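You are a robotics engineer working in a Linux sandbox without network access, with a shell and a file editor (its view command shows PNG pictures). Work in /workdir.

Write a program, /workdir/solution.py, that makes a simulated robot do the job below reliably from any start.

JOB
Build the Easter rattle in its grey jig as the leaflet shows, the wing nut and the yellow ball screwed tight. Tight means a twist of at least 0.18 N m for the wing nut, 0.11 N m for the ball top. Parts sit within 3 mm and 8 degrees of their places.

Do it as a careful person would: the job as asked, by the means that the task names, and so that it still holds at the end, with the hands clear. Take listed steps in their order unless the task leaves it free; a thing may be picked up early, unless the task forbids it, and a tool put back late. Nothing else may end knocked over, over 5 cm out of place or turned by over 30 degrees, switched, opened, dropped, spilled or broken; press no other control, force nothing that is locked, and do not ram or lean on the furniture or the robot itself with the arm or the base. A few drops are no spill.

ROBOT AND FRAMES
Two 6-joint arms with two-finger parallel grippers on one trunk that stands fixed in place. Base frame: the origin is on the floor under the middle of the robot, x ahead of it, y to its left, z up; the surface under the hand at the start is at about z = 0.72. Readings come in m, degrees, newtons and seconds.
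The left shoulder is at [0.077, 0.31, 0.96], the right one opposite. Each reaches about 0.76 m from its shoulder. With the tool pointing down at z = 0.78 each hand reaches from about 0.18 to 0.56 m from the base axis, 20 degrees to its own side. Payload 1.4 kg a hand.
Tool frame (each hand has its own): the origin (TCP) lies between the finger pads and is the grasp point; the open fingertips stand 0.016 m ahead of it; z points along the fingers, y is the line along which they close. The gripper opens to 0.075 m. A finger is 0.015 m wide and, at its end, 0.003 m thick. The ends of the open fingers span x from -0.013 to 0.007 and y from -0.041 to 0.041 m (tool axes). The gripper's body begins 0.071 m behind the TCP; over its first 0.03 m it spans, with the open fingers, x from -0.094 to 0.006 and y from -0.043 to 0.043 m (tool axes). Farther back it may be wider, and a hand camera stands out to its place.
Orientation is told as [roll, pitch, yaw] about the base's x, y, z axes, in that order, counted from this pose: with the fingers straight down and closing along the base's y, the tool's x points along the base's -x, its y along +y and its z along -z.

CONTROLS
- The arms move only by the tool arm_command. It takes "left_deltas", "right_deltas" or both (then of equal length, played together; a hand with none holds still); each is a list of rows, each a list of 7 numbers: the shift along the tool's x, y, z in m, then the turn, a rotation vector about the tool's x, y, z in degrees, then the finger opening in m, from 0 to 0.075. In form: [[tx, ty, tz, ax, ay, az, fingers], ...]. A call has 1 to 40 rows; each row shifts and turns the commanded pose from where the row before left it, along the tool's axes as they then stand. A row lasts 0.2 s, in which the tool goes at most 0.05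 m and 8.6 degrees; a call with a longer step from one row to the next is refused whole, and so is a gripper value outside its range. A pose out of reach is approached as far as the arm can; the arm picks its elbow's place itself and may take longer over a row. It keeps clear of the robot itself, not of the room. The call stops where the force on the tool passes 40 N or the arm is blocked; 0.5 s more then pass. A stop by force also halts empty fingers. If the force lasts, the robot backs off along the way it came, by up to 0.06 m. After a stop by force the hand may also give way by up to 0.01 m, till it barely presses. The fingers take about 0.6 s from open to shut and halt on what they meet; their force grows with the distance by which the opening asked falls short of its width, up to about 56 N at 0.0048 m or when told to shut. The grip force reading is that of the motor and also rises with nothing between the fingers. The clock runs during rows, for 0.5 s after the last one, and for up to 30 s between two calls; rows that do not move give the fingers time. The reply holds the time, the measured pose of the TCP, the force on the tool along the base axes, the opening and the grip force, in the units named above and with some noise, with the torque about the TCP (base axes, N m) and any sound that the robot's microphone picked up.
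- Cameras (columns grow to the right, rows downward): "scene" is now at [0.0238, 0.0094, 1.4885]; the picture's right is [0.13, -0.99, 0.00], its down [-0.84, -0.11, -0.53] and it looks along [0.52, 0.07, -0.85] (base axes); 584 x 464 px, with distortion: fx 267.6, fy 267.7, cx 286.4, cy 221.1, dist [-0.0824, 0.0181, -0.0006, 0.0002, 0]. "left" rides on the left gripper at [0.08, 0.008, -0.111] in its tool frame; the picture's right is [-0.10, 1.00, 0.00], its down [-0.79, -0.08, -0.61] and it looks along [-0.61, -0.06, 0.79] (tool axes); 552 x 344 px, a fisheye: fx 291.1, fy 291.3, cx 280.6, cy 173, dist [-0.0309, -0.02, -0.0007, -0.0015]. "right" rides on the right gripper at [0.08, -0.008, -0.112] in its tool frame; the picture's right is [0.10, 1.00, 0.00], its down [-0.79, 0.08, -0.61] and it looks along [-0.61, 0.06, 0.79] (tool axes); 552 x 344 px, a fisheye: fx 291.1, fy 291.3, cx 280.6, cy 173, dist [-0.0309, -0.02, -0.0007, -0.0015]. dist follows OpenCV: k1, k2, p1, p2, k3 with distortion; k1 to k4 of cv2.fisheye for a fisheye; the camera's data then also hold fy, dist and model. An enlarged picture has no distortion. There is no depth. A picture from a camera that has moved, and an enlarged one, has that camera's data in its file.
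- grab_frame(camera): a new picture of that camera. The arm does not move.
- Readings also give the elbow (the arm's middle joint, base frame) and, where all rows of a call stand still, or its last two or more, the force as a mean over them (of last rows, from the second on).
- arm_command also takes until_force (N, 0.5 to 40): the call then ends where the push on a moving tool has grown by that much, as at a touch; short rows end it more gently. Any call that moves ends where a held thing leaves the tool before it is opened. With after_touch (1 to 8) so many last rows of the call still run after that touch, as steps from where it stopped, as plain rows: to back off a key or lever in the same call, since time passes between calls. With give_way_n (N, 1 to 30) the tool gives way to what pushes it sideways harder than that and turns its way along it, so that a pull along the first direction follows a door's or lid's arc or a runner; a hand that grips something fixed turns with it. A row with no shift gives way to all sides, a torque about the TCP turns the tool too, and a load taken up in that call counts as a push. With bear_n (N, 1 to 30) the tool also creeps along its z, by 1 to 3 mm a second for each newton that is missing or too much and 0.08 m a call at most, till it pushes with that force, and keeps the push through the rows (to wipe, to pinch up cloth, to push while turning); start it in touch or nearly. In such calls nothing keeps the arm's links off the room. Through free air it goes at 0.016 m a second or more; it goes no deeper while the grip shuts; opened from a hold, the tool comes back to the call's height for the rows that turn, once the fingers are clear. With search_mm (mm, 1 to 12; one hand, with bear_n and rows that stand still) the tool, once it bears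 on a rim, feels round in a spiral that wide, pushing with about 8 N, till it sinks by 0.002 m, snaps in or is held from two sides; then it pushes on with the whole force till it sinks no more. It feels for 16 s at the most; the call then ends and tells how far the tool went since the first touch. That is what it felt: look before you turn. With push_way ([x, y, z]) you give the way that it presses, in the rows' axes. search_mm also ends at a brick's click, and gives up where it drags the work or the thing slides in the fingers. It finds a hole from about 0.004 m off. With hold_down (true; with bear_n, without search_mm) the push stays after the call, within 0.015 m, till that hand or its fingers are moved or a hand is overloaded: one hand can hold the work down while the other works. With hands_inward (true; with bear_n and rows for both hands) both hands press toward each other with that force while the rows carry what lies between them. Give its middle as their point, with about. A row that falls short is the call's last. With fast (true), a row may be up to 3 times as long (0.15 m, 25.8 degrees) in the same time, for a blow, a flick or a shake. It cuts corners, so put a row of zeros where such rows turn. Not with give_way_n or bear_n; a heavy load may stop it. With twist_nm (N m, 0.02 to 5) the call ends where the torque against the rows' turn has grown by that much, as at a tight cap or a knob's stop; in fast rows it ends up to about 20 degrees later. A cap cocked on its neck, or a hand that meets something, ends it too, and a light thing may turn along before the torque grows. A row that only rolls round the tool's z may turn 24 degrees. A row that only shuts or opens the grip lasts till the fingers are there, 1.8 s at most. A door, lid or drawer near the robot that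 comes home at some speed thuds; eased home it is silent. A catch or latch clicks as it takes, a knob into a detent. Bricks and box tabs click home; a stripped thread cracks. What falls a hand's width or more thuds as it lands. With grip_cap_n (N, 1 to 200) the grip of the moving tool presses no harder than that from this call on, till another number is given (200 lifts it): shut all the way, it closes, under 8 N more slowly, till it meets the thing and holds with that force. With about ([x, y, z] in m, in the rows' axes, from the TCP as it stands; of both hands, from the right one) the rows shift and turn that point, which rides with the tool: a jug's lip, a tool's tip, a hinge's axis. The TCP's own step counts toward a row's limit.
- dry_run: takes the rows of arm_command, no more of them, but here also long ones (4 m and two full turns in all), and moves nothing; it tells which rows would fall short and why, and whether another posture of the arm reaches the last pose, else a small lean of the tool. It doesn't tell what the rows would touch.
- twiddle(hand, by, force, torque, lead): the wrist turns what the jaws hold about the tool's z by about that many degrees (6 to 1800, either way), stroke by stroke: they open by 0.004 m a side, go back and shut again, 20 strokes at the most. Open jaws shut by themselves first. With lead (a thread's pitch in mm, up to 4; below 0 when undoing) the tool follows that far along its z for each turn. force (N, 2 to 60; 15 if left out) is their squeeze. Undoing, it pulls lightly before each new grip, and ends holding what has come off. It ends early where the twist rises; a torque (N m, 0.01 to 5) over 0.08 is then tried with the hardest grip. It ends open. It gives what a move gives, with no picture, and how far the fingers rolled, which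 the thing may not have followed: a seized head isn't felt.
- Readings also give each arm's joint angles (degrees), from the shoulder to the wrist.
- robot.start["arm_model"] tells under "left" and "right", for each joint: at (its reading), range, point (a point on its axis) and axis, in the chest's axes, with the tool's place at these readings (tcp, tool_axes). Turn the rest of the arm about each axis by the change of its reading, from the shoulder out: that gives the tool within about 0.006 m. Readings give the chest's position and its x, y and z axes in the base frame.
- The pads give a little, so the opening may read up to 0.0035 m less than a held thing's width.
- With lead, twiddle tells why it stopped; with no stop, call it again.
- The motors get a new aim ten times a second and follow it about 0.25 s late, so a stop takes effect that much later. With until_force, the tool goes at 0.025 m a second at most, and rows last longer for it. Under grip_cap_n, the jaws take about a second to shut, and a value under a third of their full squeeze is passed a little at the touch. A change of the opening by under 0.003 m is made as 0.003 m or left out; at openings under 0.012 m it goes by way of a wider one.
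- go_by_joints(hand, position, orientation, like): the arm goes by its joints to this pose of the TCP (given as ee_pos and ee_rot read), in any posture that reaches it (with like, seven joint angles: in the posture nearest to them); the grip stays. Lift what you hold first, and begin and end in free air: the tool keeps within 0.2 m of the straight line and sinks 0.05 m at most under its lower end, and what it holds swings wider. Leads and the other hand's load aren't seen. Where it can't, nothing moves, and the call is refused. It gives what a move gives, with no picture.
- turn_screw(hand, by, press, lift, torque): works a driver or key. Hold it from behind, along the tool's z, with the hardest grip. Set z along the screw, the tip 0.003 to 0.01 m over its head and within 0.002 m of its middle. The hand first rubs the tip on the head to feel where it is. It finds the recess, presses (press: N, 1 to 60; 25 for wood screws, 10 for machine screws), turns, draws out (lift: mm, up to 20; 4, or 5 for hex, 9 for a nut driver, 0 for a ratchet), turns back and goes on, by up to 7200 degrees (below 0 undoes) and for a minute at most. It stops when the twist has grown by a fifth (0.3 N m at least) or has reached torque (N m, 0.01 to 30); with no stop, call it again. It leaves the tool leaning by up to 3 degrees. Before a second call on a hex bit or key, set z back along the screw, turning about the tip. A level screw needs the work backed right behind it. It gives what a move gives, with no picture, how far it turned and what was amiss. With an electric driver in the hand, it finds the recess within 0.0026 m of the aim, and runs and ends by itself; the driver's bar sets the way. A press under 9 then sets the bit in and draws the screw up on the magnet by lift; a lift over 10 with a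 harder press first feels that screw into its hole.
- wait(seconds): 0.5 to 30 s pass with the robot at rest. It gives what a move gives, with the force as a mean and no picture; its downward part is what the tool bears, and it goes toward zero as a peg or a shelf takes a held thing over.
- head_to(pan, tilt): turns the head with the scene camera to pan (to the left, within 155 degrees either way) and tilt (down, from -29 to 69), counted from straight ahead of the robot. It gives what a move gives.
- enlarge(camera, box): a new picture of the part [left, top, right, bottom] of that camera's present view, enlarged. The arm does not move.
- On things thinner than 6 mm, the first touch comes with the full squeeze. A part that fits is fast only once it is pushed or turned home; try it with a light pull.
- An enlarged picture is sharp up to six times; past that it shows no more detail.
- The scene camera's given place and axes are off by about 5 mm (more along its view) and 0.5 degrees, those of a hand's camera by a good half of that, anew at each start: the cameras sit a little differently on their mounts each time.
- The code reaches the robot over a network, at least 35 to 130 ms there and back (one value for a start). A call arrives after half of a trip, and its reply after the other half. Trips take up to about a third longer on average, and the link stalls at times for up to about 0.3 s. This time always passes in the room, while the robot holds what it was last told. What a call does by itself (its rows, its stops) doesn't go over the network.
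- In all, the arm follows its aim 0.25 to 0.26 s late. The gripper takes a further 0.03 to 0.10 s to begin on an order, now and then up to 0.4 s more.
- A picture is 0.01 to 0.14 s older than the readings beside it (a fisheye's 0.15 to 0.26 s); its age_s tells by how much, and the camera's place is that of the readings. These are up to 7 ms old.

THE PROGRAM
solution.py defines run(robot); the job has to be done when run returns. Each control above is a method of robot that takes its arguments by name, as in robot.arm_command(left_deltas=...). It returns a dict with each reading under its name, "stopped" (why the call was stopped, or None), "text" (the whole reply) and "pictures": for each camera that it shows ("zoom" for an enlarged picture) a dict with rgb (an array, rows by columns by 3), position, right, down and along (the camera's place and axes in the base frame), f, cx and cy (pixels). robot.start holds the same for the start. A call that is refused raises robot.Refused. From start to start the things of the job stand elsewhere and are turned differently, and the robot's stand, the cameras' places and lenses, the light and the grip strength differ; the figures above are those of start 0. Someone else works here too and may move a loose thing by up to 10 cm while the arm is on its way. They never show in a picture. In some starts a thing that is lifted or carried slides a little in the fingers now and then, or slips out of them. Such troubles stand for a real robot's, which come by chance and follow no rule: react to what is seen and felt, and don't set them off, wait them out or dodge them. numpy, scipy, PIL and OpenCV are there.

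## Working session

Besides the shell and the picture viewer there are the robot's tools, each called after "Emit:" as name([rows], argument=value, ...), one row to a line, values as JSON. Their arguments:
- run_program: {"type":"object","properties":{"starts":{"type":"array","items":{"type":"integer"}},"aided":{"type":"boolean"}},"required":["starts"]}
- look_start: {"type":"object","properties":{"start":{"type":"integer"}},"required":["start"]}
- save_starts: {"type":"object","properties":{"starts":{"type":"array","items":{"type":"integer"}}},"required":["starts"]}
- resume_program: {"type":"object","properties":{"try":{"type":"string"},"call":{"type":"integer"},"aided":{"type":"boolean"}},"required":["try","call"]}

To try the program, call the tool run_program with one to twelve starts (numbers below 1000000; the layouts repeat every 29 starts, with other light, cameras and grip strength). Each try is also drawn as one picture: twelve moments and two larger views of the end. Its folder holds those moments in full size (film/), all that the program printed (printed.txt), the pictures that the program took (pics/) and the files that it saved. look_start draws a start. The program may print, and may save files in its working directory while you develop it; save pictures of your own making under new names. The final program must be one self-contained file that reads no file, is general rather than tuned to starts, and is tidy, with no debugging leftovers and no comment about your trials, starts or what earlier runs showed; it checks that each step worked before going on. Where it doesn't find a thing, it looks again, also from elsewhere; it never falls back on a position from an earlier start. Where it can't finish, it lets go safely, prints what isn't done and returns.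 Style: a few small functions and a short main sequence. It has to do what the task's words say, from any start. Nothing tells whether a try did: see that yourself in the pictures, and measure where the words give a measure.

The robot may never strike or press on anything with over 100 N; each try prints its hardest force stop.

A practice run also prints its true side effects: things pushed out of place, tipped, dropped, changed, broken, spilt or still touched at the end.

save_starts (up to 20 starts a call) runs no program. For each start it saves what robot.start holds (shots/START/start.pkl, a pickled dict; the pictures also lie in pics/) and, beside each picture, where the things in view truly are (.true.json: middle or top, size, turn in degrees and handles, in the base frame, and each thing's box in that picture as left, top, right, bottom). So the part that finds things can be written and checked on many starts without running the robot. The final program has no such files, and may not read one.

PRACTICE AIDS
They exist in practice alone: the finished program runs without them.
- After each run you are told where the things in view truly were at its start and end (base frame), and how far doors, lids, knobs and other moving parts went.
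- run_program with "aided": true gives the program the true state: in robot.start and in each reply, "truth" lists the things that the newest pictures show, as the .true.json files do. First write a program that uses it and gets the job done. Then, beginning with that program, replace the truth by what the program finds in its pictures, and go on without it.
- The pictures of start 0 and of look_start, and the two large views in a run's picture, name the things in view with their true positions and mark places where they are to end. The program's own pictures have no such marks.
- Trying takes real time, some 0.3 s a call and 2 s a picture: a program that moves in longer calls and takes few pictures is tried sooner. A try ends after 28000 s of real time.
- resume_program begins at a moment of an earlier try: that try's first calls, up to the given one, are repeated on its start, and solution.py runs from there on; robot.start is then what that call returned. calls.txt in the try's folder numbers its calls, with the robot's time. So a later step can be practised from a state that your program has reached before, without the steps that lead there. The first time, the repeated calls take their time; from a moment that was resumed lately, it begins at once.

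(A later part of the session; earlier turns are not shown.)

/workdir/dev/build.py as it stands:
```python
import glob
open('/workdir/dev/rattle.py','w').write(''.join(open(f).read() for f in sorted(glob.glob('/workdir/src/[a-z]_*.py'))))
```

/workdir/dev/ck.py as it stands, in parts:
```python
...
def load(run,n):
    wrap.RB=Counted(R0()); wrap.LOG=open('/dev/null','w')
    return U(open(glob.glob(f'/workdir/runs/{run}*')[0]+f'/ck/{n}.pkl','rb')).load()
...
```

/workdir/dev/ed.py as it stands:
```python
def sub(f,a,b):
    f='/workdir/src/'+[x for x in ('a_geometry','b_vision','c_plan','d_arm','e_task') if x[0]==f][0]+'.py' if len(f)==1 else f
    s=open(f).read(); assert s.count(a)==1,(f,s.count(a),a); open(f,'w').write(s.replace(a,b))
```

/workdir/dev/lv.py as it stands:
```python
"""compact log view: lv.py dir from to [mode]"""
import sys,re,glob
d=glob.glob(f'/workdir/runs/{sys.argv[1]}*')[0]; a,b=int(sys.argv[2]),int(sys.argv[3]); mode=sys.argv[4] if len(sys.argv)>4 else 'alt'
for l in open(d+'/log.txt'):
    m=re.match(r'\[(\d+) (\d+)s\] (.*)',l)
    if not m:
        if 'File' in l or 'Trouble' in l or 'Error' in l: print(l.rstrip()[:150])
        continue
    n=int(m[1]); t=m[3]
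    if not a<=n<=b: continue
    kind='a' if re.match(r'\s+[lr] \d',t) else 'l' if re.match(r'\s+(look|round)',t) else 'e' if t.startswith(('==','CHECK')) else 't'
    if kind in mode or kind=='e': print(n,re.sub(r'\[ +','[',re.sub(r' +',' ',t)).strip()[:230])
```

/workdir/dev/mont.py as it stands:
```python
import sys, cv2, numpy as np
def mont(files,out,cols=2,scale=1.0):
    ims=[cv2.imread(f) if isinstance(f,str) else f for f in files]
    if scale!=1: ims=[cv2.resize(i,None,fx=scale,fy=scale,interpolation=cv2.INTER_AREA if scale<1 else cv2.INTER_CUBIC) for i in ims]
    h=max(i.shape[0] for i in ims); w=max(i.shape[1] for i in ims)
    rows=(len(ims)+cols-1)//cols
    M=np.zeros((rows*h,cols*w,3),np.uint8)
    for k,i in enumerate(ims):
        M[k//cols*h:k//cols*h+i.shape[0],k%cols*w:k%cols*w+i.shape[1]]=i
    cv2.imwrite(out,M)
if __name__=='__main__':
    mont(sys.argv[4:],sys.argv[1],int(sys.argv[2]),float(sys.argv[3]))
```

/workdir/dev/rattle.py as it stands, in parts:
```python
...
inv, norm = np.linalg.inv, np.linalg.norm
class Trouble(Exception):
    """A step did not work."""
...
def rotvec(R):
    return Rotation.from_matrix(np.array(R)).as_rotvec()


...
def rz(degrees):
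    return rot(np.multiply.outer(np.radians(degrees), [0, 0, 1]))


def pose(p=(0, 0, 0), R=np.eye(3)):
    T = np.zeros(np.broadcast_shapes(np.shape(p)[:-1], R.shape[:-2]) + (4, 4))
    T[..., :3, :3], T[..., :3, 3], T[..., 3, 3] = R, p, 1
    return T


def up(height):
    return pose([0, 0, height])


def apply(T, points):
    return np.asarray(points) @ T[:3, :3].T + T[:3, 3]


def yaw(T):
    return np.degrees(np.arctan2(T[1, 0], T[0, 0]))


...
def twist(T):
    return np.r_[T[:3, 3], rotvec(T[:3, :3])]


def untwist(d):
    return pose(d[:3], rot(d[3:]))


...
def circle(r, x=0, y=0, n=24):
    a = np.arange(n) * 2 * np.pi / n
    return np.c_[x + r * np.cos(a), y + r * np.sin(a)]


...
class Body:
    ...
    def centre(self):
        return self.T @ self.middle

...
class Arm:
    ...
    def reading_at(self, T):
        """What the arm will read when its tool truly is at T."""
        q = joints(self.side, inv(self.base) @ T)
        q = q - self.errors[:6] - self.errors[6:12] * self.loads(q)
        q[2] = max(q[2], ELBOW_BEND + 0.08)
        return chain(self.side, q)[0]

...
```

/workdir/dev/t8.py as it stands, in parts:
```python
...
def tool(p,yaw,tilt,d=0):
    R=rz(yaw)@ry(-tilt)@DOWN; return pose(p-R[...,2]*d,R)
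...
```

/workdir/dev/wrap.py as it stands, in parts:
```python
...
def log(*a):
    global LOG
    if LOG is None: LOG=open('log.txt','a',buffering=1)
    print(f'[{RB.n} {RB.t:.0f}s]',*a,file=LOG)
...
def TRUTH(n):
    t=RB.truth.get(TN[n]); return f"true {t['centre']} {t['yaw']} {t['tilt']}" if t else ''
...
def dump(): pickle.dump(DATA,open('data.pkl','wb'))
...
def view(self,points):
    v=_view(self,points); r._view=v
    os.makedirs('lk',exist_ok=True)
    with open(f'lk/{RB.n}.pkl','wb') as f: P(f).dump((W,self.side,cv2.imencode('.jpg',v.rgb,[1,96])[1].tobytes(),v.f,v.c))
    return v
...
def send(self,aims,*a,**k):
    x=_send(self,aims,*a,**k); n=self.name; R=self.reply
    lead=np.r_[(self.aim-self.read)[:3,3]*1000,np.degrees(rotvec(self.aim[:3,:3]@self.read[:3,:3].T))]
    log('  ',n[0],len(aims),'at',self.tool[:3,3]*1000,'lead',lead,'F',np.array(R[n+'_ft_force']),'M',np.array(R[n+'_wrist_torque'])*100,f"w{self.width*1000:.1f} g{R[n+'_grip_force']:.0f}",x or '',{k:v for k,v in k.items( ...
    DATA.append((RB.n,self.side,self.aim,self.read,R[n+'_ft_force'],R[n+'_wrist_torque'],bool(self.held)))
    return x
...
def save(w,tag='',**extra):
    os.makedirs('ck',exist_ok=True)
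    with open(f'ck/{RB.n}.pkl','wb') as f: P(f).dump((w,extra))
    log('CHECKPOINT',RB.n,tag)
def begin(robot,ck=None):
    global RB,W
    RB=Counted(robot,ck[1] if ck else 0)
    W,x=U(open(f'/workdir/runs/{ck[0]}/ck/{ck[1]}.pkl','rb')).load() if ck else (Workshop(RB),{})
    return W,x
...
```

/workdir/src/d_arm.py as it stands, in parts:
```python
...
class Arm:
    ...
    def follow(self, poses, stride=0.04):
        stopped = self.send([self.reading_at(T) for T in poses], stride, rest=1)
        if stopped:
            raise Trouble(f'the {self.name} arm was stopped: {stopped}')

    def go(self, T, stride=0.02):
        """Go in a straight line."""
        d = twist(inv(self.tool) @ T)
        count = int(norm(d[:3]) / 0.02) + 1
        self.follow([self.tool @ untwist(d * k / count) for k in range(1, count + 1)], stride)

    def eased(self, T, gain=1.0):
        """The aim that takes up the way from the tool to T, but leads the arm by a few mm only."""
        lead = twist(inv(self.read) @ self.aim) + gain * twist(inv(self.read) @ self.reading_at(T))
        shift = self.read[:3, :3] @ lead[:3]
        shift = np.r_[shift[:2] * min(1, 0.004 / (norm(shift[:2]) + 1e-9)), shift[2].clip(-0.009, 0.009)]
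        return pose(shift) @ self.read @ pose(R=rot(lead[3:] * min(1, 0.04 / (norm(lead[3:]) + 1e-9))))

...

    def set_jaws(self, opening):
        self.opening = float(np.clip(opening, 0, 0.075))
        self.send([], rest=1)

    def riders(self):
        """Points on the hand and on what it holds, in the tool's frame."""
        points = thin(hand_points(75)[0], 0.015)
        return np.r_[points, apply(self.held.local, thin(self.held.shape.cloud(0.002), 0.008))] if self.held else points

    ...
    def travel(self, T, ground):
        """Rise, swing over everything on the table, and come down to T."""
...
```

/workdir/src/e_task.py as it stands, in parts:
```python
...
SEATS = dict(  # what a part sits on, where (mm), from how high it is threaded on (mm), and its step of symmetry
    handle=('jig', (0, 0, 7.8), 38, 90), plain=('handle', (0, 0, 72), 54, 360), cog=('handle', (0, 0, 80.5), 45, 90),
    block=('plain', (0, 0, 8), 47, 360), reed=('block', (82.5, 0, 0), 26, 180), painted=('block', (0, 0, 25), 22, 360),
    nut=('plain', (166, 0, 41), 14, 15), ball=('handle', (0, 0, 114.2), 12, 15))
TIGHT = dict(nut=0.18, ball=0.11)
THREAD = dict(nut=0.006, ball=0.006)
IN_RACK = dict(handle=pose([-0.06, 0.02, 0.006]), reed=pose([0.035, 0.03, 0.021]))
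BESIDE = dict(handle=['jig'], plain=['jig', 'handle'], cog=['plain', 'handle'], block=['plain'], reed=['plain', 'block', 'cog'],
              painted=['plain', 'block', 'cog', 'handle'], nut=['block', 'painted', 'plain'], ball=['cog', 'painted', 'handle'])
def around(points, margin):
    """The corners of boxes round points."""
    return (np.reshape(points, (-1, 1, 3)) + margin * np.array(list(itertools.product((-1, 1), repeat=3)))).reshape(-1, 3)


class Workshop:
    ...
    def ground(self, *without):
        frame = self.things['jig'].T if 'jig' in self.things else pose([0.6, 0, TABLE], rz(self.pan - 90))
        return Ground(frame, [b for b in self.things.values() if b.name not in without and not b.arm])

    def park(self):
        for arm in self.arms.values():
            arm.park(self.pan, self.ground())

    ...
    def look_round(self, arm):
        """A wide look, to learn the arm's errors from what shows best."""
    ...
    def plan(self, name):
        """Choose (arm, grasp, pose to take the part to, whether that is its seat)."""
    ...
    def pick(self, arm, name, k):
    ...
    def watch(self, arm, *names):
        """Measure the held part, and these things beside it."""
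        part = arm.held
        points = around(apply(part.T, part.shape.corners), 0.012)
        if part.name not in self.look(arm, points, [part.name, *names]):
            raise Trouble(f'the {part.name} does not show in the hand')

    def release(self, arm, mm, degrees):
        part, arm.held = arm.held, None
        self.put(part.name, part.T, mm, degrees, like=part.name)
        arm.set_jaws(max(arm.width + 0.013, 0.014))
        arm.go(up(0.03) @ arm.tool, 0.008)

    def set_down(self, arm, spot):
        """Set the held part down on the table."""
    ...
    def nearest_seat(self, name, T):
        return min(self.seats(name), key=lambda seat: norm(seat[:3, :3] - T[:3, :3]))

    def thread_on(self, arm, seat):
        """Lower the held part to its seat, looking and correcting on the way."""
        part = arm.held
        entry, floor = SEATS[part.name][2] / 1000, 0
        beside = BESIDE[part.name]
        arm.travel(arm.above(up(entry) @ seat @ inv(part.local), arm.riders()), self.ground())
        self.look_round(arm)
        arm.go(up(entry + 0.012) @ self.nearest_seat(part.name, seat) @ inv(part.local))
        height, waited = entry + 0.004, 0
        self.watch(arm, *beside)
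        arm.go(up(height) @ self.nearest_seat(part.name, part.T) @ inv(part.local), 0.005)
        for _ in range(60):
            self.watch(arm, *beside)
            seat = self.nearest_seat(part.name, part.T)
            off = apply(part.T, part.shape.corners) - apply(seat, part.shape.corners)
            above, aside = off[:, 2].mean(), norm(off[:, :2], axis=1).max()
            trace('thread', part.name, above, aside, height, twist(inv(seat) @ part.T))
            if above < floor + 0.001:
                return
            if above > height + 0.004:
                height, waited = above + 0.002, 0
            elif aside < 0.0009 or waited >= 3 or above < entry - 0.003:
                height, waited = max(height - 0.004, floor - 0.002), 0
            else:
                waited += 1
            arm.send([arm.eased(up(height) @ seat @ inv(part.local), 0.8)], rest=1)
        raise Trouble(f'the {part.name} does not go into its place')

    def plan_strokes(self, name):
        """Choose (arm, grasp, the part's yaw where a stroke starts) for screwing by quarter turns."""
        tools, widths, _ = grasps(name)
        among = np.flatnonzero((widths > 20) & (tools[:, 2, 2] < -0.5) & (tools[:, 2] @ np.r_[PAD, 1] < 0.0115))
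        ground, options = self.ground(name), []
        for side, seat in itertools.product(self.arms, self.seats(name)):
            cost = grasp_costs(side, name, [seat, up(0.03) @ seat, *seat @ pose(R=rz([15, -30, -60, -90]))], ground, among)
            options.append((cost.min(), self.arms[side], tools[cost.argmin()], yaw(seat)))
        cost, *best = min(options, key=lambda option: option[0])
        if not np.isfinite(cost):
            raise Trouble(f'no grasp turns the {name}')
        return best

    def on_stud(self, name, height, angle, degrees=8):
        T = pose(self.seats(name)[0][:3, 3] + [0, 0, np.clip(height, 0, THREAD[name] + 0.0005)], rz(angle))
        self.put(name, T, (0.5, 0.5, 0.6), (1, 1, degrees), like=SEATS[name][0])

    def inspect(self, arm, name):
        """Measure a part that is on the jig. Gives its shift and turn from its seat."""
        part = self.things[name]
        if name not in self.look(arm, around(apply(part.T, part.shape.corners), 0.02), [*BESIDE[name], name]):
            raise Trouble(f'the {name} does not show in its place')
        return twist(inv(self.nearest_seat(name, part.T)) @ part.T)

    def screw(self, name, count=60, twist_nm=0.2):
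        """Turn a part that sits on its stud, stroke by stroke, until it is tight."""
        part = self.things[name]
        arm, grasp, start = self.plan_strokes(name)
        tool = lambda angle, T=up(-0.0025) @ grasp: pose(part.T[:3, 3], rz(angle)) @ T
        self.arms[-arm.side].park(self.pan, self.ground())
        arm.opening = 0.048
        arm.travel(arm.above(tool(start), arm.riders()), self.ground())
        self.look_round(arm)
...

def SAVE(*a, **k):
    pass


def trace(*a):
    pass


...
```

```bash
cd /workdir/dev; python lv.py 018 477 700 t | cut -c1-150 | grep -v CHECK | head -70; python lv.py 018 640 700 alt
```

```text
478 == screw nut 40
489 stroke nut 7.6 -44 true [0.514, -0.043, 0.856] 31.0 0
493 turned -46 [-0.8 0.1 0.3 -0.1 -0.1 0.1]
496 stroke nut 7.6 3 true [0.515, -0.045, 0.856] -14.0 0
500 turned -92 [0.3 2.1 -1. -0.9 -0. 0.3]
503 stroke nut 6.7 1 true [0.515, -0.045, 0.856] -105.0 0
506 turned -90 [-0.1 2.1 -1.4 -0.4 -0. 0.1]
509 stroke nut 6.6 1 true [0.515, -0.045, 0.856] 165.0 0
512 turned -91 [-0.1 2.4 -1.2 -0.6 0. 0.2]
515 stroke nut 6.2 1 true [0.514, -0.045, 0.855] 75.0 0
518 turned -90 [0.3 2.5 -1.7 -0.8 0.1 0.3]
521 stroke nut 6.0 2 true [0.514, -0.045, 0.855] -15.0 0
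524 turned -92 [1.1 3.1 -1.3 -0.6 -0.1 0.2]
527 stroke nut 5.8 0 true [0.514, -0.045, 0.855] -106.0 0
530 turned -90 [0.7 4.3 -1.8 -1. 0.1 0.4]
533 stroke nut 5.4 -66 true [0.515, -0.045, 0.855] -171.0 0
536 turned -23 [0.5 0.9 -0.5 -0.3 0.3 0.1]
539 stroke nut 5.5 2 true [0.515, -0.045, 0.855] 166.0 0
543 turned -91 [-0. 3.6 -1.5 -0.8 0.1 0.3]
546 stroke nut 5.0 1 true [0.515, -0.045, 0.854] 75.0 0
549 turned -90 [0.8 2.9 -1.8 -0.5 0.2 0.2]
552 stroke nut 5.0 3 true [0.515, -0.045, 0.854] -14.0 0
558 turned -92 [-0.2 2.6 -1.6 -0.8 -0. 0.3]
561 stroke nut 4.1 0 true [0.515, -0.045, 0.854] -106.0 0
564 turned -89 [2.3 3. -1.3 -1. 0.3 0.4]
567 stroke nut 4.4 4 true [0.515, -0.045, 0.854] 167.0 0
570 turned -93 [1.5 2.6 -2.3 -0.6 -0. 0.2]
573 stroke nut 3.7 0 true [0.515, -0.045, 0.853] 75.0 0
576 turned -89 [0.5 2.4 -1.8 -0.8 -0. 0.3]
579 stroke nut 4.1 2 true [0.515, -0.045, 0.853] -14.0 0
582 turned -92 [0.6 5.3 -1.7 -1. -0.1 0.4]
585 stroke nut 3.6 0 true [0.515, -0.045, 0.853] -106.0 0
588 turned -90 [1.6 3.8 -2.6 -0.8 0.1 0.3]
591 stroke nut 3.4 -69 true [0.515, -0.045, 0.853] -174.0 0
594 turned -21 [0. 0.7 -1.3 -0.3 0.1 0.1]
597 stroke nut 3.7 2 true [0.514, -0.045, 0.853] 165.0 0
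600 turned -92 [0.3 3.1 -1.9 -0.8 0.1 0.3]
603 stroke nut 3.1 0 true [0.514, -0.045, 0.852] 74.0 0
606 turned -90 [1.3 5.4 -2.2 -1.1 0.2 0.4]
609 stroke nut 2.8 -67 true [0.515, -0.045, 0.852] 7.0 0
612 turned -23 [1.5 1.6 -0.5 -0.3 0.2 0.1]
615 stroke nut 2.8 2 true [0.515, -0.044, 0.852] -15.0 0
619 turned -92 [-0.3 3.4 -1.3 -0.8 -0.1 0.3]
622 stroke nut 2.5 0 true [0.515, -0.045, 0.852] -106.0 0
629 turned -89 [-0.1 2.2 -2.1 -0.6 0.1 0.2]
632 stroke nut 2.4 2 true [0.515, -0.045, 0.852] 165.0 0
635 turned -92 [0.4 2.8 -1.8 -0.6 0.2 0.2]
638 stroke nut 2.1 0 true [0.515, -0.045, 0.851] 74.0 0
641 turned -90 [0.1 3.4 -1.5 -0.7 -0.1 0.3]
644 stroke nut 2.1 2 true [0.515, -0.045, 0.851] -15.0 0
647 turned -91 [1.5 3.4 -1.9 -0.8 0. 0.3]
650 stroke nut 1.6 1 true [0.515, -0.044, 0.851] -105.0 0
653 turned -90 [0.4 2.7 -1.9 -0.7 0.2 0.3]
656 stroke nut 1.5 2 true [0.515, -0.045, 0.851] 165.0 0
659 turned -61 [0.4 3.3 -1.3 -0.1 -0. 0.1]
659 stop time_s: 828.7
640 r 0 at [505.6 -40.6 865. ] lead [-0.5 -1.2 0.3 -0. 0.2 0.2] F [2.6 1.1 0.7] M [-4. 3. -2.] w12.6 g57
641 r 12 at [505.4 -36.7 866.4] lead [-0.3 -3.4 -3.5 -0.7 0.3 -0.5] F [1.5 1.9 1. ] M [-4. -3. 6.] w12.6 g57 {'twist_nm': 0.2}
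641 turned -90 [0.1 3.4 -1.5 -0.7 -0.1 0.3]
642 r 0 at [504.7 -37.1 865.8] lead [0.4 -3. -2.9 -0.6 0.1 -0.5] F [-1.2 -0.6 0.3] M [6. 1. 0.] w47.5 g0
643 r 13 at [505.6 -40. 867.8] lead [-0.2 -0.7 -2.6 -0.3 0.3 0.2] F [6.5 4.2 0.9] M [-3. 5. -7.] w47.5 g0
644 look f818 block 0.85 1.3/0.2; painted 0.76 0.2/0.6; plain 0.80 0.4/0.1; nut 0.59 1.8/1.4
644 stroke nut 2.1 2 true [0.515, -0.045, 0.851] -15.0 0
644 CHECKPOINT 644 stroke
645 r 1 at [504.5 -41.6 864. ] lead [0.5 -0.5 1.3 0.1 0.1 -0.1] F [10. 5.9 0.6] M [-4. 3. 6.] w47.5 g0
646 r 0 at [505. -41.9 865.4] lead [0.1 -0.1 -0.1 0.1 -0.3 0. ] F [0.5 0.2 -0.4] M [-3. 1. 0.] w32.0 g57
647 r 12 at [502.7 -36. 866.7] lead [1. -3.8 -3.4 -0.9 0.2 -0.6] F [0.6 2.2 1.6] M [1. -1. 1.] w32.0 g56 {'twist_nm': 0.2}
647 turned -91 [1.5 3.4 -1.9 -0.8 0. 0.3]
648 r 0 at [502.6 -37. 866.1] lead [1.2 -2.8 -2.8 -0.6 -0.1 -0.6] F [-2.7 -0.6 -1.2] M [8. 1. 3.] w48.2 g0
649 r 13 at [504.9 -40.3 866.3] lead [0.4 -0.3 -1.2 -0.2 0.2 0.1] F [-3.7 -1.6 -1.4] M [1. -2. 2.] w48.2 g0
650 look f886 block 0.76 1.4/1.0; painted 0.81 1.6/0.8; plain 0.81 0.7/0.3; nut 0.69 1.4/0.5
650 stroke nut 1.6 1 true [0.515, -0.044, 0.851] -105.0 0
650 CHECKPOINT 650 stroke
651 r 1 at [505.3 -41.4 863.8] lead [0. -0.5 0.7 -0. 0. 0.1] F [0.4 1.5 1. ] M [-3. 2. -8.] w48.2 g0
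652 r 0 at [505. -41.2 863.8] lead [0.2 -0.7 0.7 -0. 0. 0.1] F [1.6 0.9 1.2] M [6. -3. -1.] w12.6 g57
653 r 12 at [504.3 -36.6 865.5] lead [0.2 -2.9 -3.7 -0.8 0.1 -0.6] F [8.2 6.2 2.4] M [-11. 2. 0.] w12.6 g57 {'twist_nm': 0.2}
653 turned -90 [0.4 2.7 -1.9 -0.7 0.2 0.3]
654 r 0 at [503.5 -38.1 860.5] lead [1.1 -1.4 1.3 -0.2 -0.1 -0.4] F [0.4 0.8 -0.4] M [1. 2. 2.] w47.5 g0
655 r 13 at [505.3 -40. 865.6] lead [0.2 -0.8 -1.4 -0. 0.1 0.1] F [-3.9 -1.7 -1. ] M [4. 0. -1.] w47.5 g0
656 look f815 block 0.78 0.9/0.8; painted 0.83 1.0/0.1; plain 0.79 0.5/0.2; nut 0.55 1.4/1.6
656 stroke nut 1.5 2 true [0.515, -0.045, 0.851] 165.0 0
656 CHECKPOINT 656 stroke
657 r 1 at [505. -41.3 866. ] lead [0.4 -0.5 -1.3 0.1 -0.1 0. ] F [8.3 4.4 1.4] M [-4. 6. -6.] w47.5 g0
658 r 0 at [504.6 -40.9 865.2] lead [0.8 -0.9 -0.5 0.1 -0.1 0. ] F [1.2 0.4 0.5] M [-4. 3. -4.] w32.0 g57
659 r 12 at [502.7 -36.4 866.3] lead [0. 0. 0. 0. 0. 0.] F [2.9 3. 1.2] M [2. -10. -14.] w32.0 g56 stopped in row 9 (right hand): the torque grew by the amount asked; the commanded pose is now the measured one {'twist_nm': 0.2}
659 turned -61 [0.4 3.3 -1.3 -0.1 -0. 0.1]
659 stop time_s: 828.7
659 CHECKPOINT 659 stopped
```

```bash
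cd /workdir; cat > solution.py <<'EOF'
import sys
sys.path.insert(0,'/workdir/dev')
from wrap import *
import wrap
def run(robot):
    w,x=begin(robot,('018_start7',659))
    try:
        name='nut'; arm=w.arms[x['side']]; part=w.things[name]
        c=part.T[:3,3]; T0=arm.tool.copy(); R0=arm.read.copy()
        for a in range(3,91,3):
            T=pose(c)@pose(R=rz(-a))@pose(-c)@T0
            arm.send([arm.reading_at(T)],rest=3)
            got=np.degrees(rotvec(arm.read[:3,:3]@R0[:3,:3].T))[2]
            t=''
            if a%9==0:
                arm.view(around(c,0.03)); t=TRUTH('nut')+TRUTH('painted')
            log('step',a,round(got,1),arm.reply['right_wrist_torque'],arm.reply['right_width'],t,[l for l in arm.reply['text'].split('\n') if 'sound' in l or 'crack' in l])
            if 'crack' in arm.reply['text']: break
        log(arm.reply['text'])
    except Exception: log(traceback.format_exc())
    dump()
EOF
```

```text
(no output)
```

Emit:
resume_program(try="018_start7", call=659, aided=true)

```text
start 7: the program ran to its end; ended at 871 s after 40 calls; force stops 0; side effects: rattle nut is still touched; picture: runs/019_start7/film.png
truly, at the start (base frame, m): rattle handle middle [0.405, -0.107, 0.789], turned -97.0 degrees; plain cheek middle [0.54, 0.39, 0.756], turned 27.0 degrees; cog wheel middle [0.379, -0.002, 0.732], turned 46.0 degrees; slotted end block middle [0.483, 0.271, 0.733], turned 2.0 degrees; wooden reed middle [0.402, -0.202, 0.753], turned -97.0 degrees; painted cheek middle [0.387, 0.42, 0.738], turned -99.0 degrees; wing nut middle [0.338, 0.211, 0.727], turned 41.0 degrees; ball top middle [0.586, -0.09, 0.734], turned 65.0 degrees; rattle parts block middle [0.377, -0.164, 0.735], turned -97.0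 degrees; cheek rest middle [0.431, 0.413, 0.727], turned -99.0 degrees
truly, at the end (base frame, m): rattle handle middle [0.514, 0.119, 0.793], turned -90.0 degrees; plain cheek middle [0.513, 0.041, 0.831], turned -90.0 degrees; cog wheel middle [0.513, 0.119, 0.827], turned 0.0 degrees; slotted end block middle [0.513, -0.029, 0.822], turned -90.0 degrees; wooden reed middle [0.513, 0.041, 0.824], turned -90.0 degrees; painted cheek middle [0.513, 0.04, 0.842], turned -90.0 degrees; wing nut middle [0.512, -0.046, 0.851], turned 111.0 degrees; ball top middle [0.586, -0.09, 0.734], turned 65.0 degrees; rattle parts block middle [0.377, -0.162, 0.735], turned -97.0 degrees; candelabrum leaflet middle [0.781, -0.14, 0.853], turned 90.0 degrees; cheek rest middle [0.431, 0.413, 0.727], turned -99.0 degrees; cart wheel middle [0.56, -0.47, 0.769], turned -90.0 degrees
```

```bash
cd /workdir/dev; python lv.py 019 640 800 t | cut -c1-190; tail -22 ../runs/019*/log.txt | cut -c1-200
```

```text
660 step 3 -1.5 [-0.03, -0.07, 0.15] 0.032 []
661 step 6 -4.1 [-0.03, -0.07, 0.21] 0.032 []
663 step 9 -6.9 [-0.04, -0.03, 0.24] 0.032 true [0.516, -0.044, 0.851] 97.0 2true [0.517, 0.042, 0.838] -90.0 2 []
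664 step 12 -9.7 [0.0, -0.04, 0.27] 0.032 []
665 step 15 -12.5 [-0.03, -0.09, 0.3] 0.032 []
667 step 18 -15.6 [-0.01, 0.01, 0.31] 0.032 true [0.515, -0.044, 0.851] 89.0 1true [0.517, 0.042, 0.838] -91.0 1 []
668 step 21 -18.3 [-0.01, -0.01, 0.36] 0.032 []
669 step 24 -21.3 [-0.03, -0.02, 0.38] 0.032 []
671 step 27 -24.0 [0.15, -0.03, 0.53] 0.032 true [0.515, -0.044, 0.851] 81.0 1true [0.517, 0.042, 0.838] -91.0 1 []
672 step 30 -27.1 [0.03, -0.01, 0.36] 0.032 []
673 step 33 -30.0 [0.06, -0.01, 0.4] 0.032 []
675 step 36 -33.1 [0.04, 0.01, 0.4] 0.032 true [0.516, -0.044, 0.851] 73.0 1true [0.517, 0.042, 0.838] -91.0 1 []
676 step 39 -35.8 [0.02, -0.02, 0.44] 0.032 []
677 step 42 -38.6 [0.04, 0.0, 0.41] 0.032 []
679 step 45 -41.9 [0.04, -0.03, 0.43] 0.0317 true [0.515, -0.044, 0.851] 69.0 1true [0.517, 0.042, 0.838] -91.0 1 []
680 step 48 -45.2 [0.05, 0.03, 0.4] 0.0317 []
681 step 51 -48.6 [0.05, -0.05, 0.33] 0.0317 []
683 step 54 -52.6 [0.07, -0.03, 0.2] 0.0313 true [0.515, -0.044, 0.851] 68.0 1true [0.516, 0.042, 0.838] -90.0 1 []
684 step 57 -56.3 [0.04, -0.03, 0.07] 0.031 []
685 step 60 -59.6 [0.02, 0.1, -0.05] 0.0302 []
687 step 63 -63.9 [0.15, -0.07, -0.08] 0.0198 true [0.517, -0.043, 0.851] 74.0 2true [0.517, 0.043, 0.838] -90.0 2 []
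688 step 66 -66.4 [0.17, -0.16, -0.09] 0.0194 []
689 step 69 -70.1 [0.0, 0.1, -0.12] 0.0022 []
691 step 72 -71.9 [0.03, 0.03, 0.02] 0.0022 true [0.513, -0.045, 0.851] 122.0 2true [0.514, 0.041, 0.84] -90.0 2 []
692 step 75 -71.9 [0.03, 0.0, 0.04] 0.0022 []
693 step 78 -74.5 [0.05, 0.11, 0.09] 0.0022 []
695 step 81 -77.6 [0.08, 0.09, 0.05] 0.0022 true [0.512, -0.046, 0.851] 117.0 3true [0.514, 0.041, 0.841] -90.0 3 []
696 step 84 -80.6 [0.07, 0.05, 0.13] 0.0022 []
697 step 87 -80.6 [0.07, 0.08, 0.09] 0.0022 []
699 step 90 -83.2 [0.08, 0.11, 0.08] 0.0022 true [0.512, -0.046, 0.851] 111.0 4true [0.513, 0.04, 0.842] -90.0 4 []
699 time_s: 870.3
left_ee_pos: [0.1819, 0.5183, 0.9655]
left_ee_rot: [1.2, -0.4, 61.6]
left_ft_force: [0.3, -0.5, 0.4]
left_mean force: [-0.03, -0.22, -0.41]
left_wrist_torque: [0.01, 0.01, 0.01]
left_width: 0.0461
left_grip_force: 0.1
left_joint angles: [-60.2, 4.6, 0.0, 103.1, 72.0, 91.2, 1.4]
left_elbow: [0.08, 0.3358, 1.2231]
right_ee_pos: [0.5153, -0.0567, 0.8603]
right_ee_rot: [4.7, -20.6, -73.1]
right_ft_force: [4.9, 2.0, 7.0]
right_mean force: [5.46, 1.86, 6.9]
right_wrist_torque: [0.08, 0.11, 0.08]
right_width: 0.0022
right_grip_force: 57.1
right_joint angles: [30.3, 63.1, 0.0, 34.8, 82.2, 111.1, 102.5]
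right_elbow: [0.2811, -0.171, 1.079]
right joints allow a turn about the tool's z of: [10.0, 0.0]
chest position: [-0.0, 0.0001, 0.96]
chest axes: [[1.0, 0.0, 0.0], [0.0, 1.0, 0.0], [0.0, 0.0, 1.0]]
head pan, tilt: [12.8, 59.8]
```

```bash
cd /workdir/dev; grep "twist_nm" ../runs/018*/log.txt | sed -E 's/.*lead (\[[^]]*\]) F (\[[^]]*\]) M (\[[^]]*\]) (w[0-9.]*).*/\1 \2 \3 \4/' | tr -s ' '; cat /workdir/runs/018*/printed.txt | head; ls /workdir/runs/018*/
```

```text
[-0.9 0.1 -2.1 -0.1 0.2 -0.4] [-4.2 -3.6 0.7] [-1. -5. 8.] w12.6
[-0. -2.3 -2.9 -0.9 0.3 -0.5] [-2.8 -1.4 0.2] [ 4. -2. 4.] w32.0
[-0.2 -2.1 -3.4 -0.4 0.1 -0.4] [4.3 2.9 0.1] [ 0. -2. 5.] w12.6
[-0.4 -2.4 -3.2 -0.6 0.1 -0.5] [-3.3 -1.2 -0.4] [ 0. -4. 6.] w32.0
[ 0.2 -2.7 -3.6 -0.8 0.2 -0.5] [-1.4 -0.5 -0.1] [ 5. -2. 8.] w12.6
[ 0.5 -3.3 -2.9 -0.6 0.2 -0.5] [-2.5 -1.9 0.5] [ 4. -3. 1.] w32.0
[-0. -4.5 -3.6 -1. 0.2 -0.6] [-9.1 -4.2 0.1] [ 4. -4. 5.] w11.5
[ 0.4 -1.1 -2.4 -0.4 -0.2 -0.6] [-2.2 -1.5 0.1] [1. 0. 3.] w12.6
[-0.5 -3.6 -3.5 -0.8 0.2 -0.6] [-3. -1.5 -1. ] [-2. -5. 3.] w32.0
[ 0.5 -3.1 -3.5 -0.6 -0. -0.7] [-3.1 -2.1 -0.6] [ 1. -4. 3.] w12.6
[-0.4 -2.6 -3.6 -0.8 0.3 -0.5] [1.1 1.1 0. ] [-8. -4. 8.] w32.0
[ 1.6 -3.7 -2.5 -1.1 0.1 -0.8] [-7.8 -3.4 0.6] [4. 1. 3.] w12.6
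[ 1.4 -3.1 -3.6 -0.6 0.2 -0.7] [-2.5 -2. 0. ] [-1. 3. 4.] w32.0
[ 0.4 -2.7 -3.6 -0.8 0.3 -0.8] [-4.1 -1.3 0.5] [ 0. -4. 0.] w12.6
[-0.4 -5.4 -3.5 -1. 0.4 -0.8] [-3.5 -1.6 0.1] [ 0. -2. 3.] w32.0
[ 1.3 -4.3 -3.9 -0.8 0.1 -0.6] [5.7 4.6 0.5] [0. 4. 5.] w11.9
[ 0.3 -0.8 -3.2 -0.3 -0. -0.4] [9. 5.1 2.5] [-2. 8. 3.] w12.6
[ 0. -3.3 -3.8 -0.8 0.1 -0.6] [-0.9 -1.2 0.2] [ 1. -2. 4.] w32.0
[ 0.5 -5.7 -3.7 -1.2 0.2 -0.5] [-2.7 -2.3 0.2] [16. 0. 6.] w11.9
[ 1.2 -2. -2. -0.4 -0.1 -0.7] [-10.2 -5.7 -0.4] [ 2. 1. 12.] w12.6
[-0.8 -3.3 -3.4 -0.8 0.3 -0.3] [-2.7 -1.2 0. ] [ 1. -3. 0.] w32.0
[-0.1 -2.3 -4.1 -0.6 0.1 -0.6] [11.4 7.2 2.6] [-6. 1. 2.] w12.6
[ 0.1 -3. -3.6 -0.7 0.1 -0.4] [-3.7 -0.5 -0.1] [ 4. -3. 4.] w32.0
[-0.3 -3.4 -3.5 -0.7 0.3 -0.5] [1.5 1.9 1. ] [-4. -3. 6.] w12.6
[ 1. -3.8 -3.4 -0.9 0.2 -0.6] [0.6 2.2 1.6] [ 1. -1. 1.] w32.0
[ 0.2 -2.9 -3.7 -0.8 0.1 -0.6] [8.2 6.2 2.4] [-11. 2. 0.] w12.6
[0. 0. 0. 0. 0. 0.] [2.9 3. 1.2] [ 2. -10. -14.] w32.0
calls.txt
ck
data.pkl
film
film.png
lk
log.txt
ov
pics
printed.txt
solution.py
```

```bash
cd /workdir/dev; cat t10.py t11.py t9.py dbg.py; ls /workdir/shots; python - <<'EOF'
import json,glob
for n in range(15):
    f=glob.glob(f'/workdir/shots/{n}/pics/*scene*.true.json')
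    if not f: continue
    T=json.load(open(f[0])); T=T if isinstance(T,list) else T.get('things',T)
    print(n,' '.join(f"{t['name'].split()[0][:4]}{t['name'].split()[-1][:3]}({t['centre'][0]:.2f},{t['centre'][1]:.2f},{t['yaw']:.0f},{t['tilt']:.0f})" for t in T if t['name'] in('plain cheek','wing nut','ball top','slotted end block','painted cheek')))
EOF
```

```text
import time,pickle,sys
from rattle import *
import rattle as r, data
from t9 import Fake
np.set_printoptions(precision=3,suppress=True,linewidth=200)
F=pickle.load(open('/tmp/found2.pkl','rb'))
def world(n):
    rb=Fake(n); w=Workshop(rb)
    for k,T in F[n].items(): w.put(k,T,1,1)
    tr=data.truth(n)
    if 'nut' not in w.things: w.put('nut',data.true_pose('nut',tr['nut']),1,1)
    b=w.things['plain']; b.local[:3,3]+=np.array(tr['plain']['centre'])-b.centre[:3,3]
    return w
def desc(side,T):
    q=np.degrees(joints(side,T)); return f"lean {np.degrees(np.arccos(-T[2,2])):.0f} xz {T[2,0]:.2f} slack {slack(side,T):.0f}"
if __name__=='__main__':
  for n in (map(int,sys.argv[1:]) if len(sys.argv)>1 else data.LAY):
    w=world(n); print('layout',n,w.things['jig'].T[:2,3])
    for name in ORDER:
        for hop in range(4):
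            t0=time.time()
            try: arm,k,T,seat=w.plan(name)
            except Trouble as e: print('  ',name,'TROUBLE',e); w.put(name,w.seats(name)[0],1,1); break
            G=grasps(name)[0][k]; P=w.things[name].T
            print(f'   {name:8s}{arm.name:6s}',(apply(G,PAD)*1000).round(0),'| pick',desc(arm.side,P@G),'| put',desc(arm.side,T@G),'SEAT' if seat else (inv(w.things['jig'].T)@T)[:3,3],f'{time.time()-t0:.1f}s')
            w.put(name,T,1,1)
            if seat: break
        w.done.append(name)
from t10 import *
def diag(n,name):
    w=world(n)
    for k in ORDER[:ORDER.index(name)]: w.put(k,w.seats(k)[0],1,1)
    J=inv(w.things['jig'].T); T=w.things[name].T; g=w.ground(name)
    print('layout',n,name,'centre jig',apply(J,w.things[name].centre[:3,3]),'base',w.things[name].centre[:3,3],'yaw',np.degrees(np.arctan2(*(J@T)[1::-1,0])).round(),'tilt',np.degrees(np.arccos(T[2,2])).round())
    c=apply(T,thin(SHAPES[name].cloud(.002),.004))
    for o,b in w.things.items():
        if o==name: continue
        d=norm(c[:,None]-apply(b.T,thin(b.shape.cloud(.002),.004))[None],axis=2).min()
        if d<0.05: print('    near',o,round(d*1000))
    tools,widths,own=grasps(name); ok=clear_of_itself(name)
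    for s in (1,-1):
        c=np.maximum(strain(s,T@tools),strain(s,up(.04)@T@tools)); k=np.flatnonzero(np.isfinite(c)&ok)
        if not len(k): print('  side',s,'no reach'); continue
        R=[]
        for i in k:
            r=[]
            for ex in (12,1):
                P,C=hand_points(min(widths[i]+ex,75))
                r.append([g.room(T@tools[i],P[C==j],j) for j in range(3)])
            R.append(np.min(r,0))
        R=np.array(R)*1000; i=R.min(1).argmax()
        print('  side',s,len(k),'reach; admitted',(R.min(1)>0).sum(),'best room',R[i].round(1),apply(tools[k[i]],PAD),desc(s,T@tools[k[i]]))
for a in [(1,'plain'),(3,'plain'),(5,'plain'),(10,'plain'),(2,'ball'),(8,'ball'),(4,'block'),(6,'nut'),(9,'nut'),(13,'nut')]: diag(*a)
import time,pickle,sys
from rattle import *
import rattle as r, data, dbg
from mont import mont
np.set_printoptions(precision=3,suppress=True,linewidth=200)
class Fake:
    def __init__(s,n): s.start=pickle.load(open(f'/workdir/shots/{n}/start.pkl','rb')); s.S=data.shots(n)
def world(n):
    rb=Fake(n); w=Workshop(rb); w.park=lambda:None; w.head_view=lambda *a:View(rb.S[1:4],w.head); w.head.local=camera_pose(rb.S[1])
    w.scores={}; old=w.search
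    def search(v,name,a): x=old(v,name,a); w.scores[name]=round(w.score,2); return x
    w.search=search; v=w.survey(); return w,v
if __name__=='__main__':
  ims=[];out={}
  for n in data.LAY:
    t0=time.time(); w,v=world(n); tr=data.truth(n); print(n,f'{time.time()-t0:.1f}s',' '.join(f'{k}:{x}' for k,x in w.scores.items()))
    ks=[k for k in tr if k in w.things]; E=np.array([w.things[k].centre[:3,3]-tr[k]['centre'] for k in ks])*1000; E-=np.median(E,0)*[1,1,0]
    print('   ',' '.join(f"{k}{e.round().astype(int)}y{(np.degrees(np.arctan2(*w.things[k].T[1::-1,0]))-tr[k]['yaw']+180)%360-180:.0f}" for k,e in zip(ks,E) if k=='plain' or abs(e).max()>2.5),'tilt',round(np.degrees(np.arccos(w.things['plain'].T[2,2]))) if 'plain' in w.things else None,tr['plain']['tilt'],'missing',set(SHAPES)-set(w.things))
    ims.append(dbg.draw(v,list(w.things.values()))); out[n]={k:b.T for k,b in w.things.items()}
  pickle.dump(out,open('/tmp/found2.pkl','wb')); mont(ims,'/tmp/a.png',2,0.55)
import cv2,numpy as np
import rattle as r
def draw(view,bodies,others=()):
    img=view.rgb[...,::-1].copy()
    for body in bodies:
        X,uv,normal=r.outline(view,body,[b for b in [*bodies,*others] if b is not body],4)
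        if not len(X): continue
        at,clear=r.edge_offsets(view,uv,normal,4)
        good=(np.minimum(2*clear,1)*np.exp(-(at/1.8)**2)).max(1)>0.4
        for p,g in zip(uv,good): cv2.circle(img,tuple(np.round(p*16).astype(int)),12,(255,255,0) if g else (255,0,255),-1,cv2.LINE_AA,4)
    return img
0
1
10
11
12
13
14
2
3
4
5
6
7
8
9
0 plaiche(0.49,0.42,-146,2) slotblo(0.40,0.07,-40,0) painche(0.34,0.39,-89,0) wingnut(0.57,0.17,-139,90) balltop(0.32,0.21,169,0)
1 plaiche(0.48,0.57,-39,23) slotblo(0.57,0.34,-2,0) painche(0.34,0.49,-90,0) wingnut(0.39,0.17,177,90) balltop(0.54,-0.13,-17,0)
2 plaiche(0.58,0.22,-47,5) slotblo(0.35,-0.05,142,0) painche(0.43,0.20,-83,0) wingnut(0.33,0.22,-117,90) balltop(0.62,-0.06,3,0)
3 plaiche(0.61,0.49,-5,20) slotblo(0.58,-0.14,-135,0) painche(0.46,0.49,-105,0) wingnut(0.40,0.28,-45,90) balltop(0.43,0.07,53,0)
4 plaiche(0.53,0.35,78,0) slotblo(0.61,0.16,23,0) painche(0.46,0.42,-111,0) wingnut(0.38,0.17,-48,90) balltop(0.38,0.07,-148,0)
5 plaiche(0.56,0.44,105,6) slotblo(0.38,0.27,174,0) painche(0.48,0.54,-116,0) wingnut(0.34,0.40,28,90) balltop(0.37,0.04,-132,0)
6 plaiche(0.55,0.26,-106,3) slotblo(0.38,0.07,109,0) painche(0.35,0.35,-79,0) wingnut(0.63,-0.00,-79,90) balltop(0.32,0.17,170,0)
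7 plaiche(0.54,0.39,27,7) slotblo(0.48,0.27,2,0) painche(0.39,0.42,-99,0) wingnut(0.34,0.21,41,90) balltop(0.59,-0.09,65,0)
8 plaiche(0.54,0.49,1,2) slotblo(0.41,0.27,-87,0) painche(0.39,0.51,-93,0) wingnut(0.44,0.20,-159,90) balltop(0.67,0.14,-133,0)
9 plaiche(0.56,0.39,111,0) slotblo(0.39,0.01,117,0) painche(0.49,0.32,-72,0) wingnut(0.63,0.04,-127,90) balltop(0.56,0.17,-33,0)
10 plaiche(0.56,0.42,-106,23) slotblo(0.38,-0.09,-10,0) painche(0.43,0.35,-81,0) wingnut(0.60,0.12,-127,90) balltop(0.42,-0.01,-132,0)
11 plaiche(0.62,0.30,-179,15) slotblo(0.44,0.14,163,0) painche(0.40,0.48,-75,0) wingnut(0.51,0.03,76,90) balltop(0.39,0.31,-95,0)
12 plaiche(0.59,0.11,-117,5) slotblo(0.33,0.30,25,0) painche(0.48,0.40,-119,0) wingnut(0.37,0.16,138,90) balltop(0.61,-0.13,-85,0)
13 plaiche(0.72,-0.12,14,9) slotblo(0.48,-0.43,-122,0) painche(0.66,-0.01,-129,0) wingnut(0.53,-0.35,104,90) balltop(0.36,-0.22,89,0)
14 plaiche(0.59,0.29,-107,3) slotblo(0.39,0.05,-139,0) painche(0.50,0.38,-96,0) wingnut(0.43,0.18,21,90) balltop(0.57,-0.15,29,0)
```

```bash
cd /workdir/dev; cat > /tmp/e.py <<'EOF'
from ed import sub
s=open('/workdir/src/e_task.py').read()
i=s.index('    def thread_on(self'); j=s.index('    def plan_strokes(')
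s=s[:i]+'''    def offset(self, part):
        """How far a part is above its seat, how far beside it at worst, and the shift and turn that take it there."""
        seat = self.nearest_seat(part.name, part.T)
        off = apply(seat, part.shape.corners) - apply(part.T, part.shape.corners)
        return -off[:, 2].mean(), norm(off[:, :2], axis=1).max(), np.r_[off.mean(0), rotvec(seat[:3, :3] @ part.T[:3, :3].T)]

    def thread_on(self, arm, seat):
        """Lower the held part to its seat, looking and correcting on the way; where it catches, wiggle it."""
        part, name = arm.held, arm.held.name
        entry, floor = SEATS[name][2] / 1000, THREAD.get(name, 0)
        goal = lambda height: up(height) @ self.nearest_seat(name, part.T) @ inv(part.local)
        arm.travel(arm.above(up(entry) @ seat @ inv(part.local), arm.riders()), self.ground())
        self.look_round(arm)
        arm.go(goal(entry + 0.012))
        self.watch(arm, *BESIDE[name])
        height, lead, waited = entry + 0.004, np.zeros(6), 0
        arm.go(goal(height), 0.005)
        for _ in range(50):
            self.watch(arm, *BESIDE[name])
            above, aside, error = self.offset(part)
            trace('thread', name, above, aside, height, waited, -error, lead)
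            if above < floor + 0.001 or name in THREAD and waited and above < floor + 0.003:
                return
            error[3:] -= error[3:].clip(-0.008, 0.008)
            lead = (lead + 0.6 * error).clip(-MOST_LEAD, MOST_LEAD)
            caught, wiggle = above > height + 0.0055, [(0, 0)]
            if caught and waited == 5:
                height, lead, waited = min(above + 0.008, entry + 0.004), 0 * lead, 0
            elif caught:
                height, waited = max(height - 0.001, above - 0.01), waited + 1
                wiggle = [*circle(0.0015 + 0.0005 * waited, n=8), (0, 0)]
            elif aside < 0.001 or waited >= 3 or above < entry - 0.003:
                height, waited = min(height - 0.002, above - 0.004), 0
            else:
                waited += 1
            middle = pose(part.centre[:3, 3])
            arm.press([pose([x, y, 0]) @ middle @ untwist(lead) @ inv(middle) @ goal(height) for x, y in wiggle])
        raise Trouble(f'the {name} does not go into its place')

'''+s[j:]
i=s.index('    def screw(self'); j=s.index('def SAVE(')
s=s[:i]+'''    def stroke(self, arm, name, turn, friction):
        """Turn the gripped part clockwise by so many degrees at most. Gives how far it went and whether it is tight.

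        The torque of strokes that met no resistance is the joints' friction; it is gathered in that list.
        """
        axis, grip = pose(self.things[name].T[:3, 3]), arm.tool
        at = lambda angle: up(-0.002) @ axis @ pose(R=rz(-angle)) @ inv(axis) @ grip
        turned = lambda: -yaw(arm.tool @ inv(grip))
        torque = lambda: arm.reply[arm.name + '_wrist_torque'][2] - np.median(friction)
        stopped = arm.send([arm.reading_at(at(a)) for a in np.linspace(0, turn, int(turn / 6) + 2)], rest=1, twist_nm=0.17)
        if not stopped and torque() < 0.1:
            friction.append(arm.reply[arm.name + '_wrist_torque'][2])
            return turned(), False
        torques = [0]
        for angle in np.arange(turned() + 2, turn + 12, 2):
            arm.press([at(angle)])
            torques.append(torque())
            trace('  tighten', round(angle), round(turned(), 1), round(torques[-1], 2) * 0.1, TRUTH(name))
            if np.mean(torques[-2:]) > TIGHT[name] + 0.06:
                return turned(), True
        return turned(), False

    def screw(self, name):
        """Turn a part that sits on its stud, stroke by stroke, until it is tight."""
        part = self.things[name]
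        arm, grasp, start = self.plan_strokes(name)
        tool = lambda angle: pose(part.T[:3, 3], rz(angle)) @ up(-0.0025) @ grasp
        self.arms[-arm.side].park(self.pan, self.ground())
        arm.opening, friction = 0.05, [0.04]
        arm.travel(arm.above(tool(start), arm.riders()), self.ground())
        self.look_round(arm)
        arm.go(up(0.02) @ tool(start))
        self.on_stud(name, self.inspect(arm, name), yaw(part.T))
        arm.go(tool(start))
        for _ in range(60):
            height = self.inspect(arm, name)
            angle = start + ((yaw(part.T) - start + 75) % 90 - 75 if name == 'nut' else 0)
            trace('stroke', name, height, round(angle - start), TRUTH(name))
            SAVE(self, 'stroke', side=arm.side)
            arm.go(tool(angle))
            arm.settle(tool(angle), 0.002)
            arm.set_jaws(0)
            turned, tight = self.stroke(arm, name, angle - start + 90, friction) if arm.width > 0.009 else (0, False)
            self.on_stud(name, height - turned / 360 * 0.001, yaw(part.T) - turned, 8 if turned else 40)
            arm.set_jaws(0.05)
            if tight:
                return arm.go(up(0.03) @ arm.tool, 0.008)
            arm.follow([tool(a) for a in np.linspace(angle - turned, start, 13)])
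        raise Trouble(f'the {name} does not get tight')


'''+s[j:]
s=s.replace('''        """Measure a part that is on the jig. Gives its shift and turn from its seat."""''','''        """Measure a part that is on the jig. Gives its height above its seat."""''')
s=s.replace("        return twist(inv(self.nearest_seat(name, part.T)) @ part.T)\n","        return self.offset(part)[0]\n")
s=s.replace("THREAD = dict(nut=0.006, ball=0.006)\n","THREAD = dict(nut=0.006, ball=0.006)\nMOST_LEAD = np.array([0.004, 0.004, 0, 0.025, 0.025, 0.025])  # of the aim over the part's place, in m and radians\n")
open('/workdir/src/e_task.py','w').write(s)
s=open('/workdir/src/d_arm.py').read()
i=s.index('    def eased(self'); j=s.index('    def set_jaws(')
s=s[:i]+'''    def press(self, poses):
        """Aim at poses that the hand may be kept from."""
        self.follow(poses)

    def settle(self, T, within=0.001):
        """Work off what the joints' friction has left of the way to T."""
        lead = np.zeros(3)
        for _ in range(4):
            error = (T - self.tool)[:3, 3]
            if norm(error) < within:
                break
            lead = (lead + 0.7 * error).clip(-0.007, 0.007)
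            self.follow([pose(lead) @ T])

'''+s[j:]
open('/workdir/src/d_arm.py','w').write(s)
EOF
PYTHONPATH=. python /tmp/e.py && sed -i 's/arm\.press(/arm.follow(/' ../src/e_task.py && python - <<'EOF'
from ed import sub
sub('d','''    def press(self, poses):
        """Aim at poses that the hand may be kept from."""
        self.follow(poses)

''','')
EOF
python build.py && python -c "import wrap"; cat > ../solution.py <<'EOF'
import sys
sys.path.insert(0,'/workdir/dev')
from wrap import *
import wrap
def run(robot):
    w,x=begin(robot,('018_start7',644))
    try:
        w.screw('nut'); w.done.append('nut')
        save(w,'nut done')
        name='ball'
        for hop in range(3):
            arm,k,T,final=w.plan(name)
            w.pick(arm,name,k); save(w,'picked',side=arm.side,T=T,final=final)
            if final: break
            w.set_down(arm,T)
        w.thread_on(arm,T); w.release(arm,1,2); save(w,'ball on')
        w.on_stud('ball',0.006,0)
        w.screw('ball'); save(w,'ball done')
    except Exception: log(traceback.format_exc())
    dump()
EOF
```

```text
(no output)
```

Emit:
resume_program(try="018_start7", call=644, aided=true)

```text
start 7: the program ran to its end; ended at 917 s after 71 calls; force stops 0; side effects: none; picture: runs/020_start7/film.png
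truly, at the start (base frame, m): rattle handle middle [0.405, -0.107, 0.789], turned -97.0 degrees; plain cheek middle [0.54, 0.39, 0.756], turned 27.0 degrees; cog wheel middle [0.379, -0.002, 0.732], turned 46.0 degrees; slotted end block middle [0.483, 0.271, 0.733], turned 2.0 degrees; wooden reed middle [0.402, -0.202, 0.753], turned -97.0 degrees; painted cheek middle [0.387, 0.42, 0.738], turned -99.0 degrees; wing nut middle [0.338, 0.211, 0.727], turned 41.0 degrees; ball top middle [0.586, -0.09, 0.734], turned 65.0 degrees; rattle parts block middle [0.377, -0.164, 0.735], turned -97.0 degrees; cheek rest middle [0.431, 0.413, 0.727], turned -99.0 degrees
truly, at the end (base frame, m): plain cheek middle [0.515, 0.042, 0.827], turned -90.0 degrees; slotted end block middle [0.514, -0.028, 0.821], turned -90.0 degrees; wooden reed middle [0.516, 0.039, 0.82], turned -91.0 degrees; painted cheek middle [0.514, 0.042, 0.837], turned -90.0 degrees; wing nut middle [0.514, -0.044, 0.85], turned 78.0 degrees; ball top middle [0.398, 0.094, 0.734], turned -21.0 degrees; rattle parts block middle [0.377, -0.162, 0.735], turned -97.0 degrees; rooster body middle [0.437, -0.545, 0.746], turned -90.0 degrees; axle block middle [0.44, -0.69, 0.741], turned -90.0 degrees; cart wheel middle [0.56, -0.47, 0.769], turned -90.0 degrees; cart wheel middle [0.56, -0.535, 0.769], turned -90.0 degrees; linchpin middle [0.56, -0.595, 0.746], turned -90.0 degrees; wheel parts block middle [0.56, -0.585, 0.731], turned -90.0 degrees; cheek rest middle [0.431, 0.413, 0.727], turned -99.0 degrees; linchpin middle [0.56, -0.645, 0.746], turned -90.0 degrees; candelabrum leaflet middle [0.781, -0.14, 0.853], turned 90.0 degrees
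```

```bash
cd /workdir/dev; python lv.py 020 640 2000 t | grep -v "CHECKPOINT.*stroke" | cut -c1-150
```

```text
644 == screw nut
652 stroke nut 1.9 1 true [0.515, -0.045, 0.851] -15.0 0
659 stroke nut 1.6 0 true [0.516, -0.044, 0.851] -105.0 0
665 stroke nut 1.1 -70 true [0.516, -0.044, 0.851] -174.0 0
671 stroke nut 1.5 3 true [0.514, -0.044, 0.851] 167.0 0
675 tighten 92 89600.0 17.0 true [0.515, -0.044, 0.851] 78.0 1
676 tighten 94 90900.0 34.0 true [0.515, -0.044, 0.851] 77.0 1
678 CHECKPOINT 678 nut done
678 == plan ball
678 == pick right ball 535
694 CHECKPOINT 694 picked
694 == set_down right
704 == release right 2 3
706 == plan ball
706 == pick left ball 969
715 Traceback (most recent call last):
  File "solution.py", line 13, in run
  File "/workdir/dev/wrap.py", line 67, in g
  File "/workdir/dev/rattle.py", line 1105, in pick
    raise Trouble(f'the {name} is not where it was')
rattle.Trouble: the ball is not where it was
```

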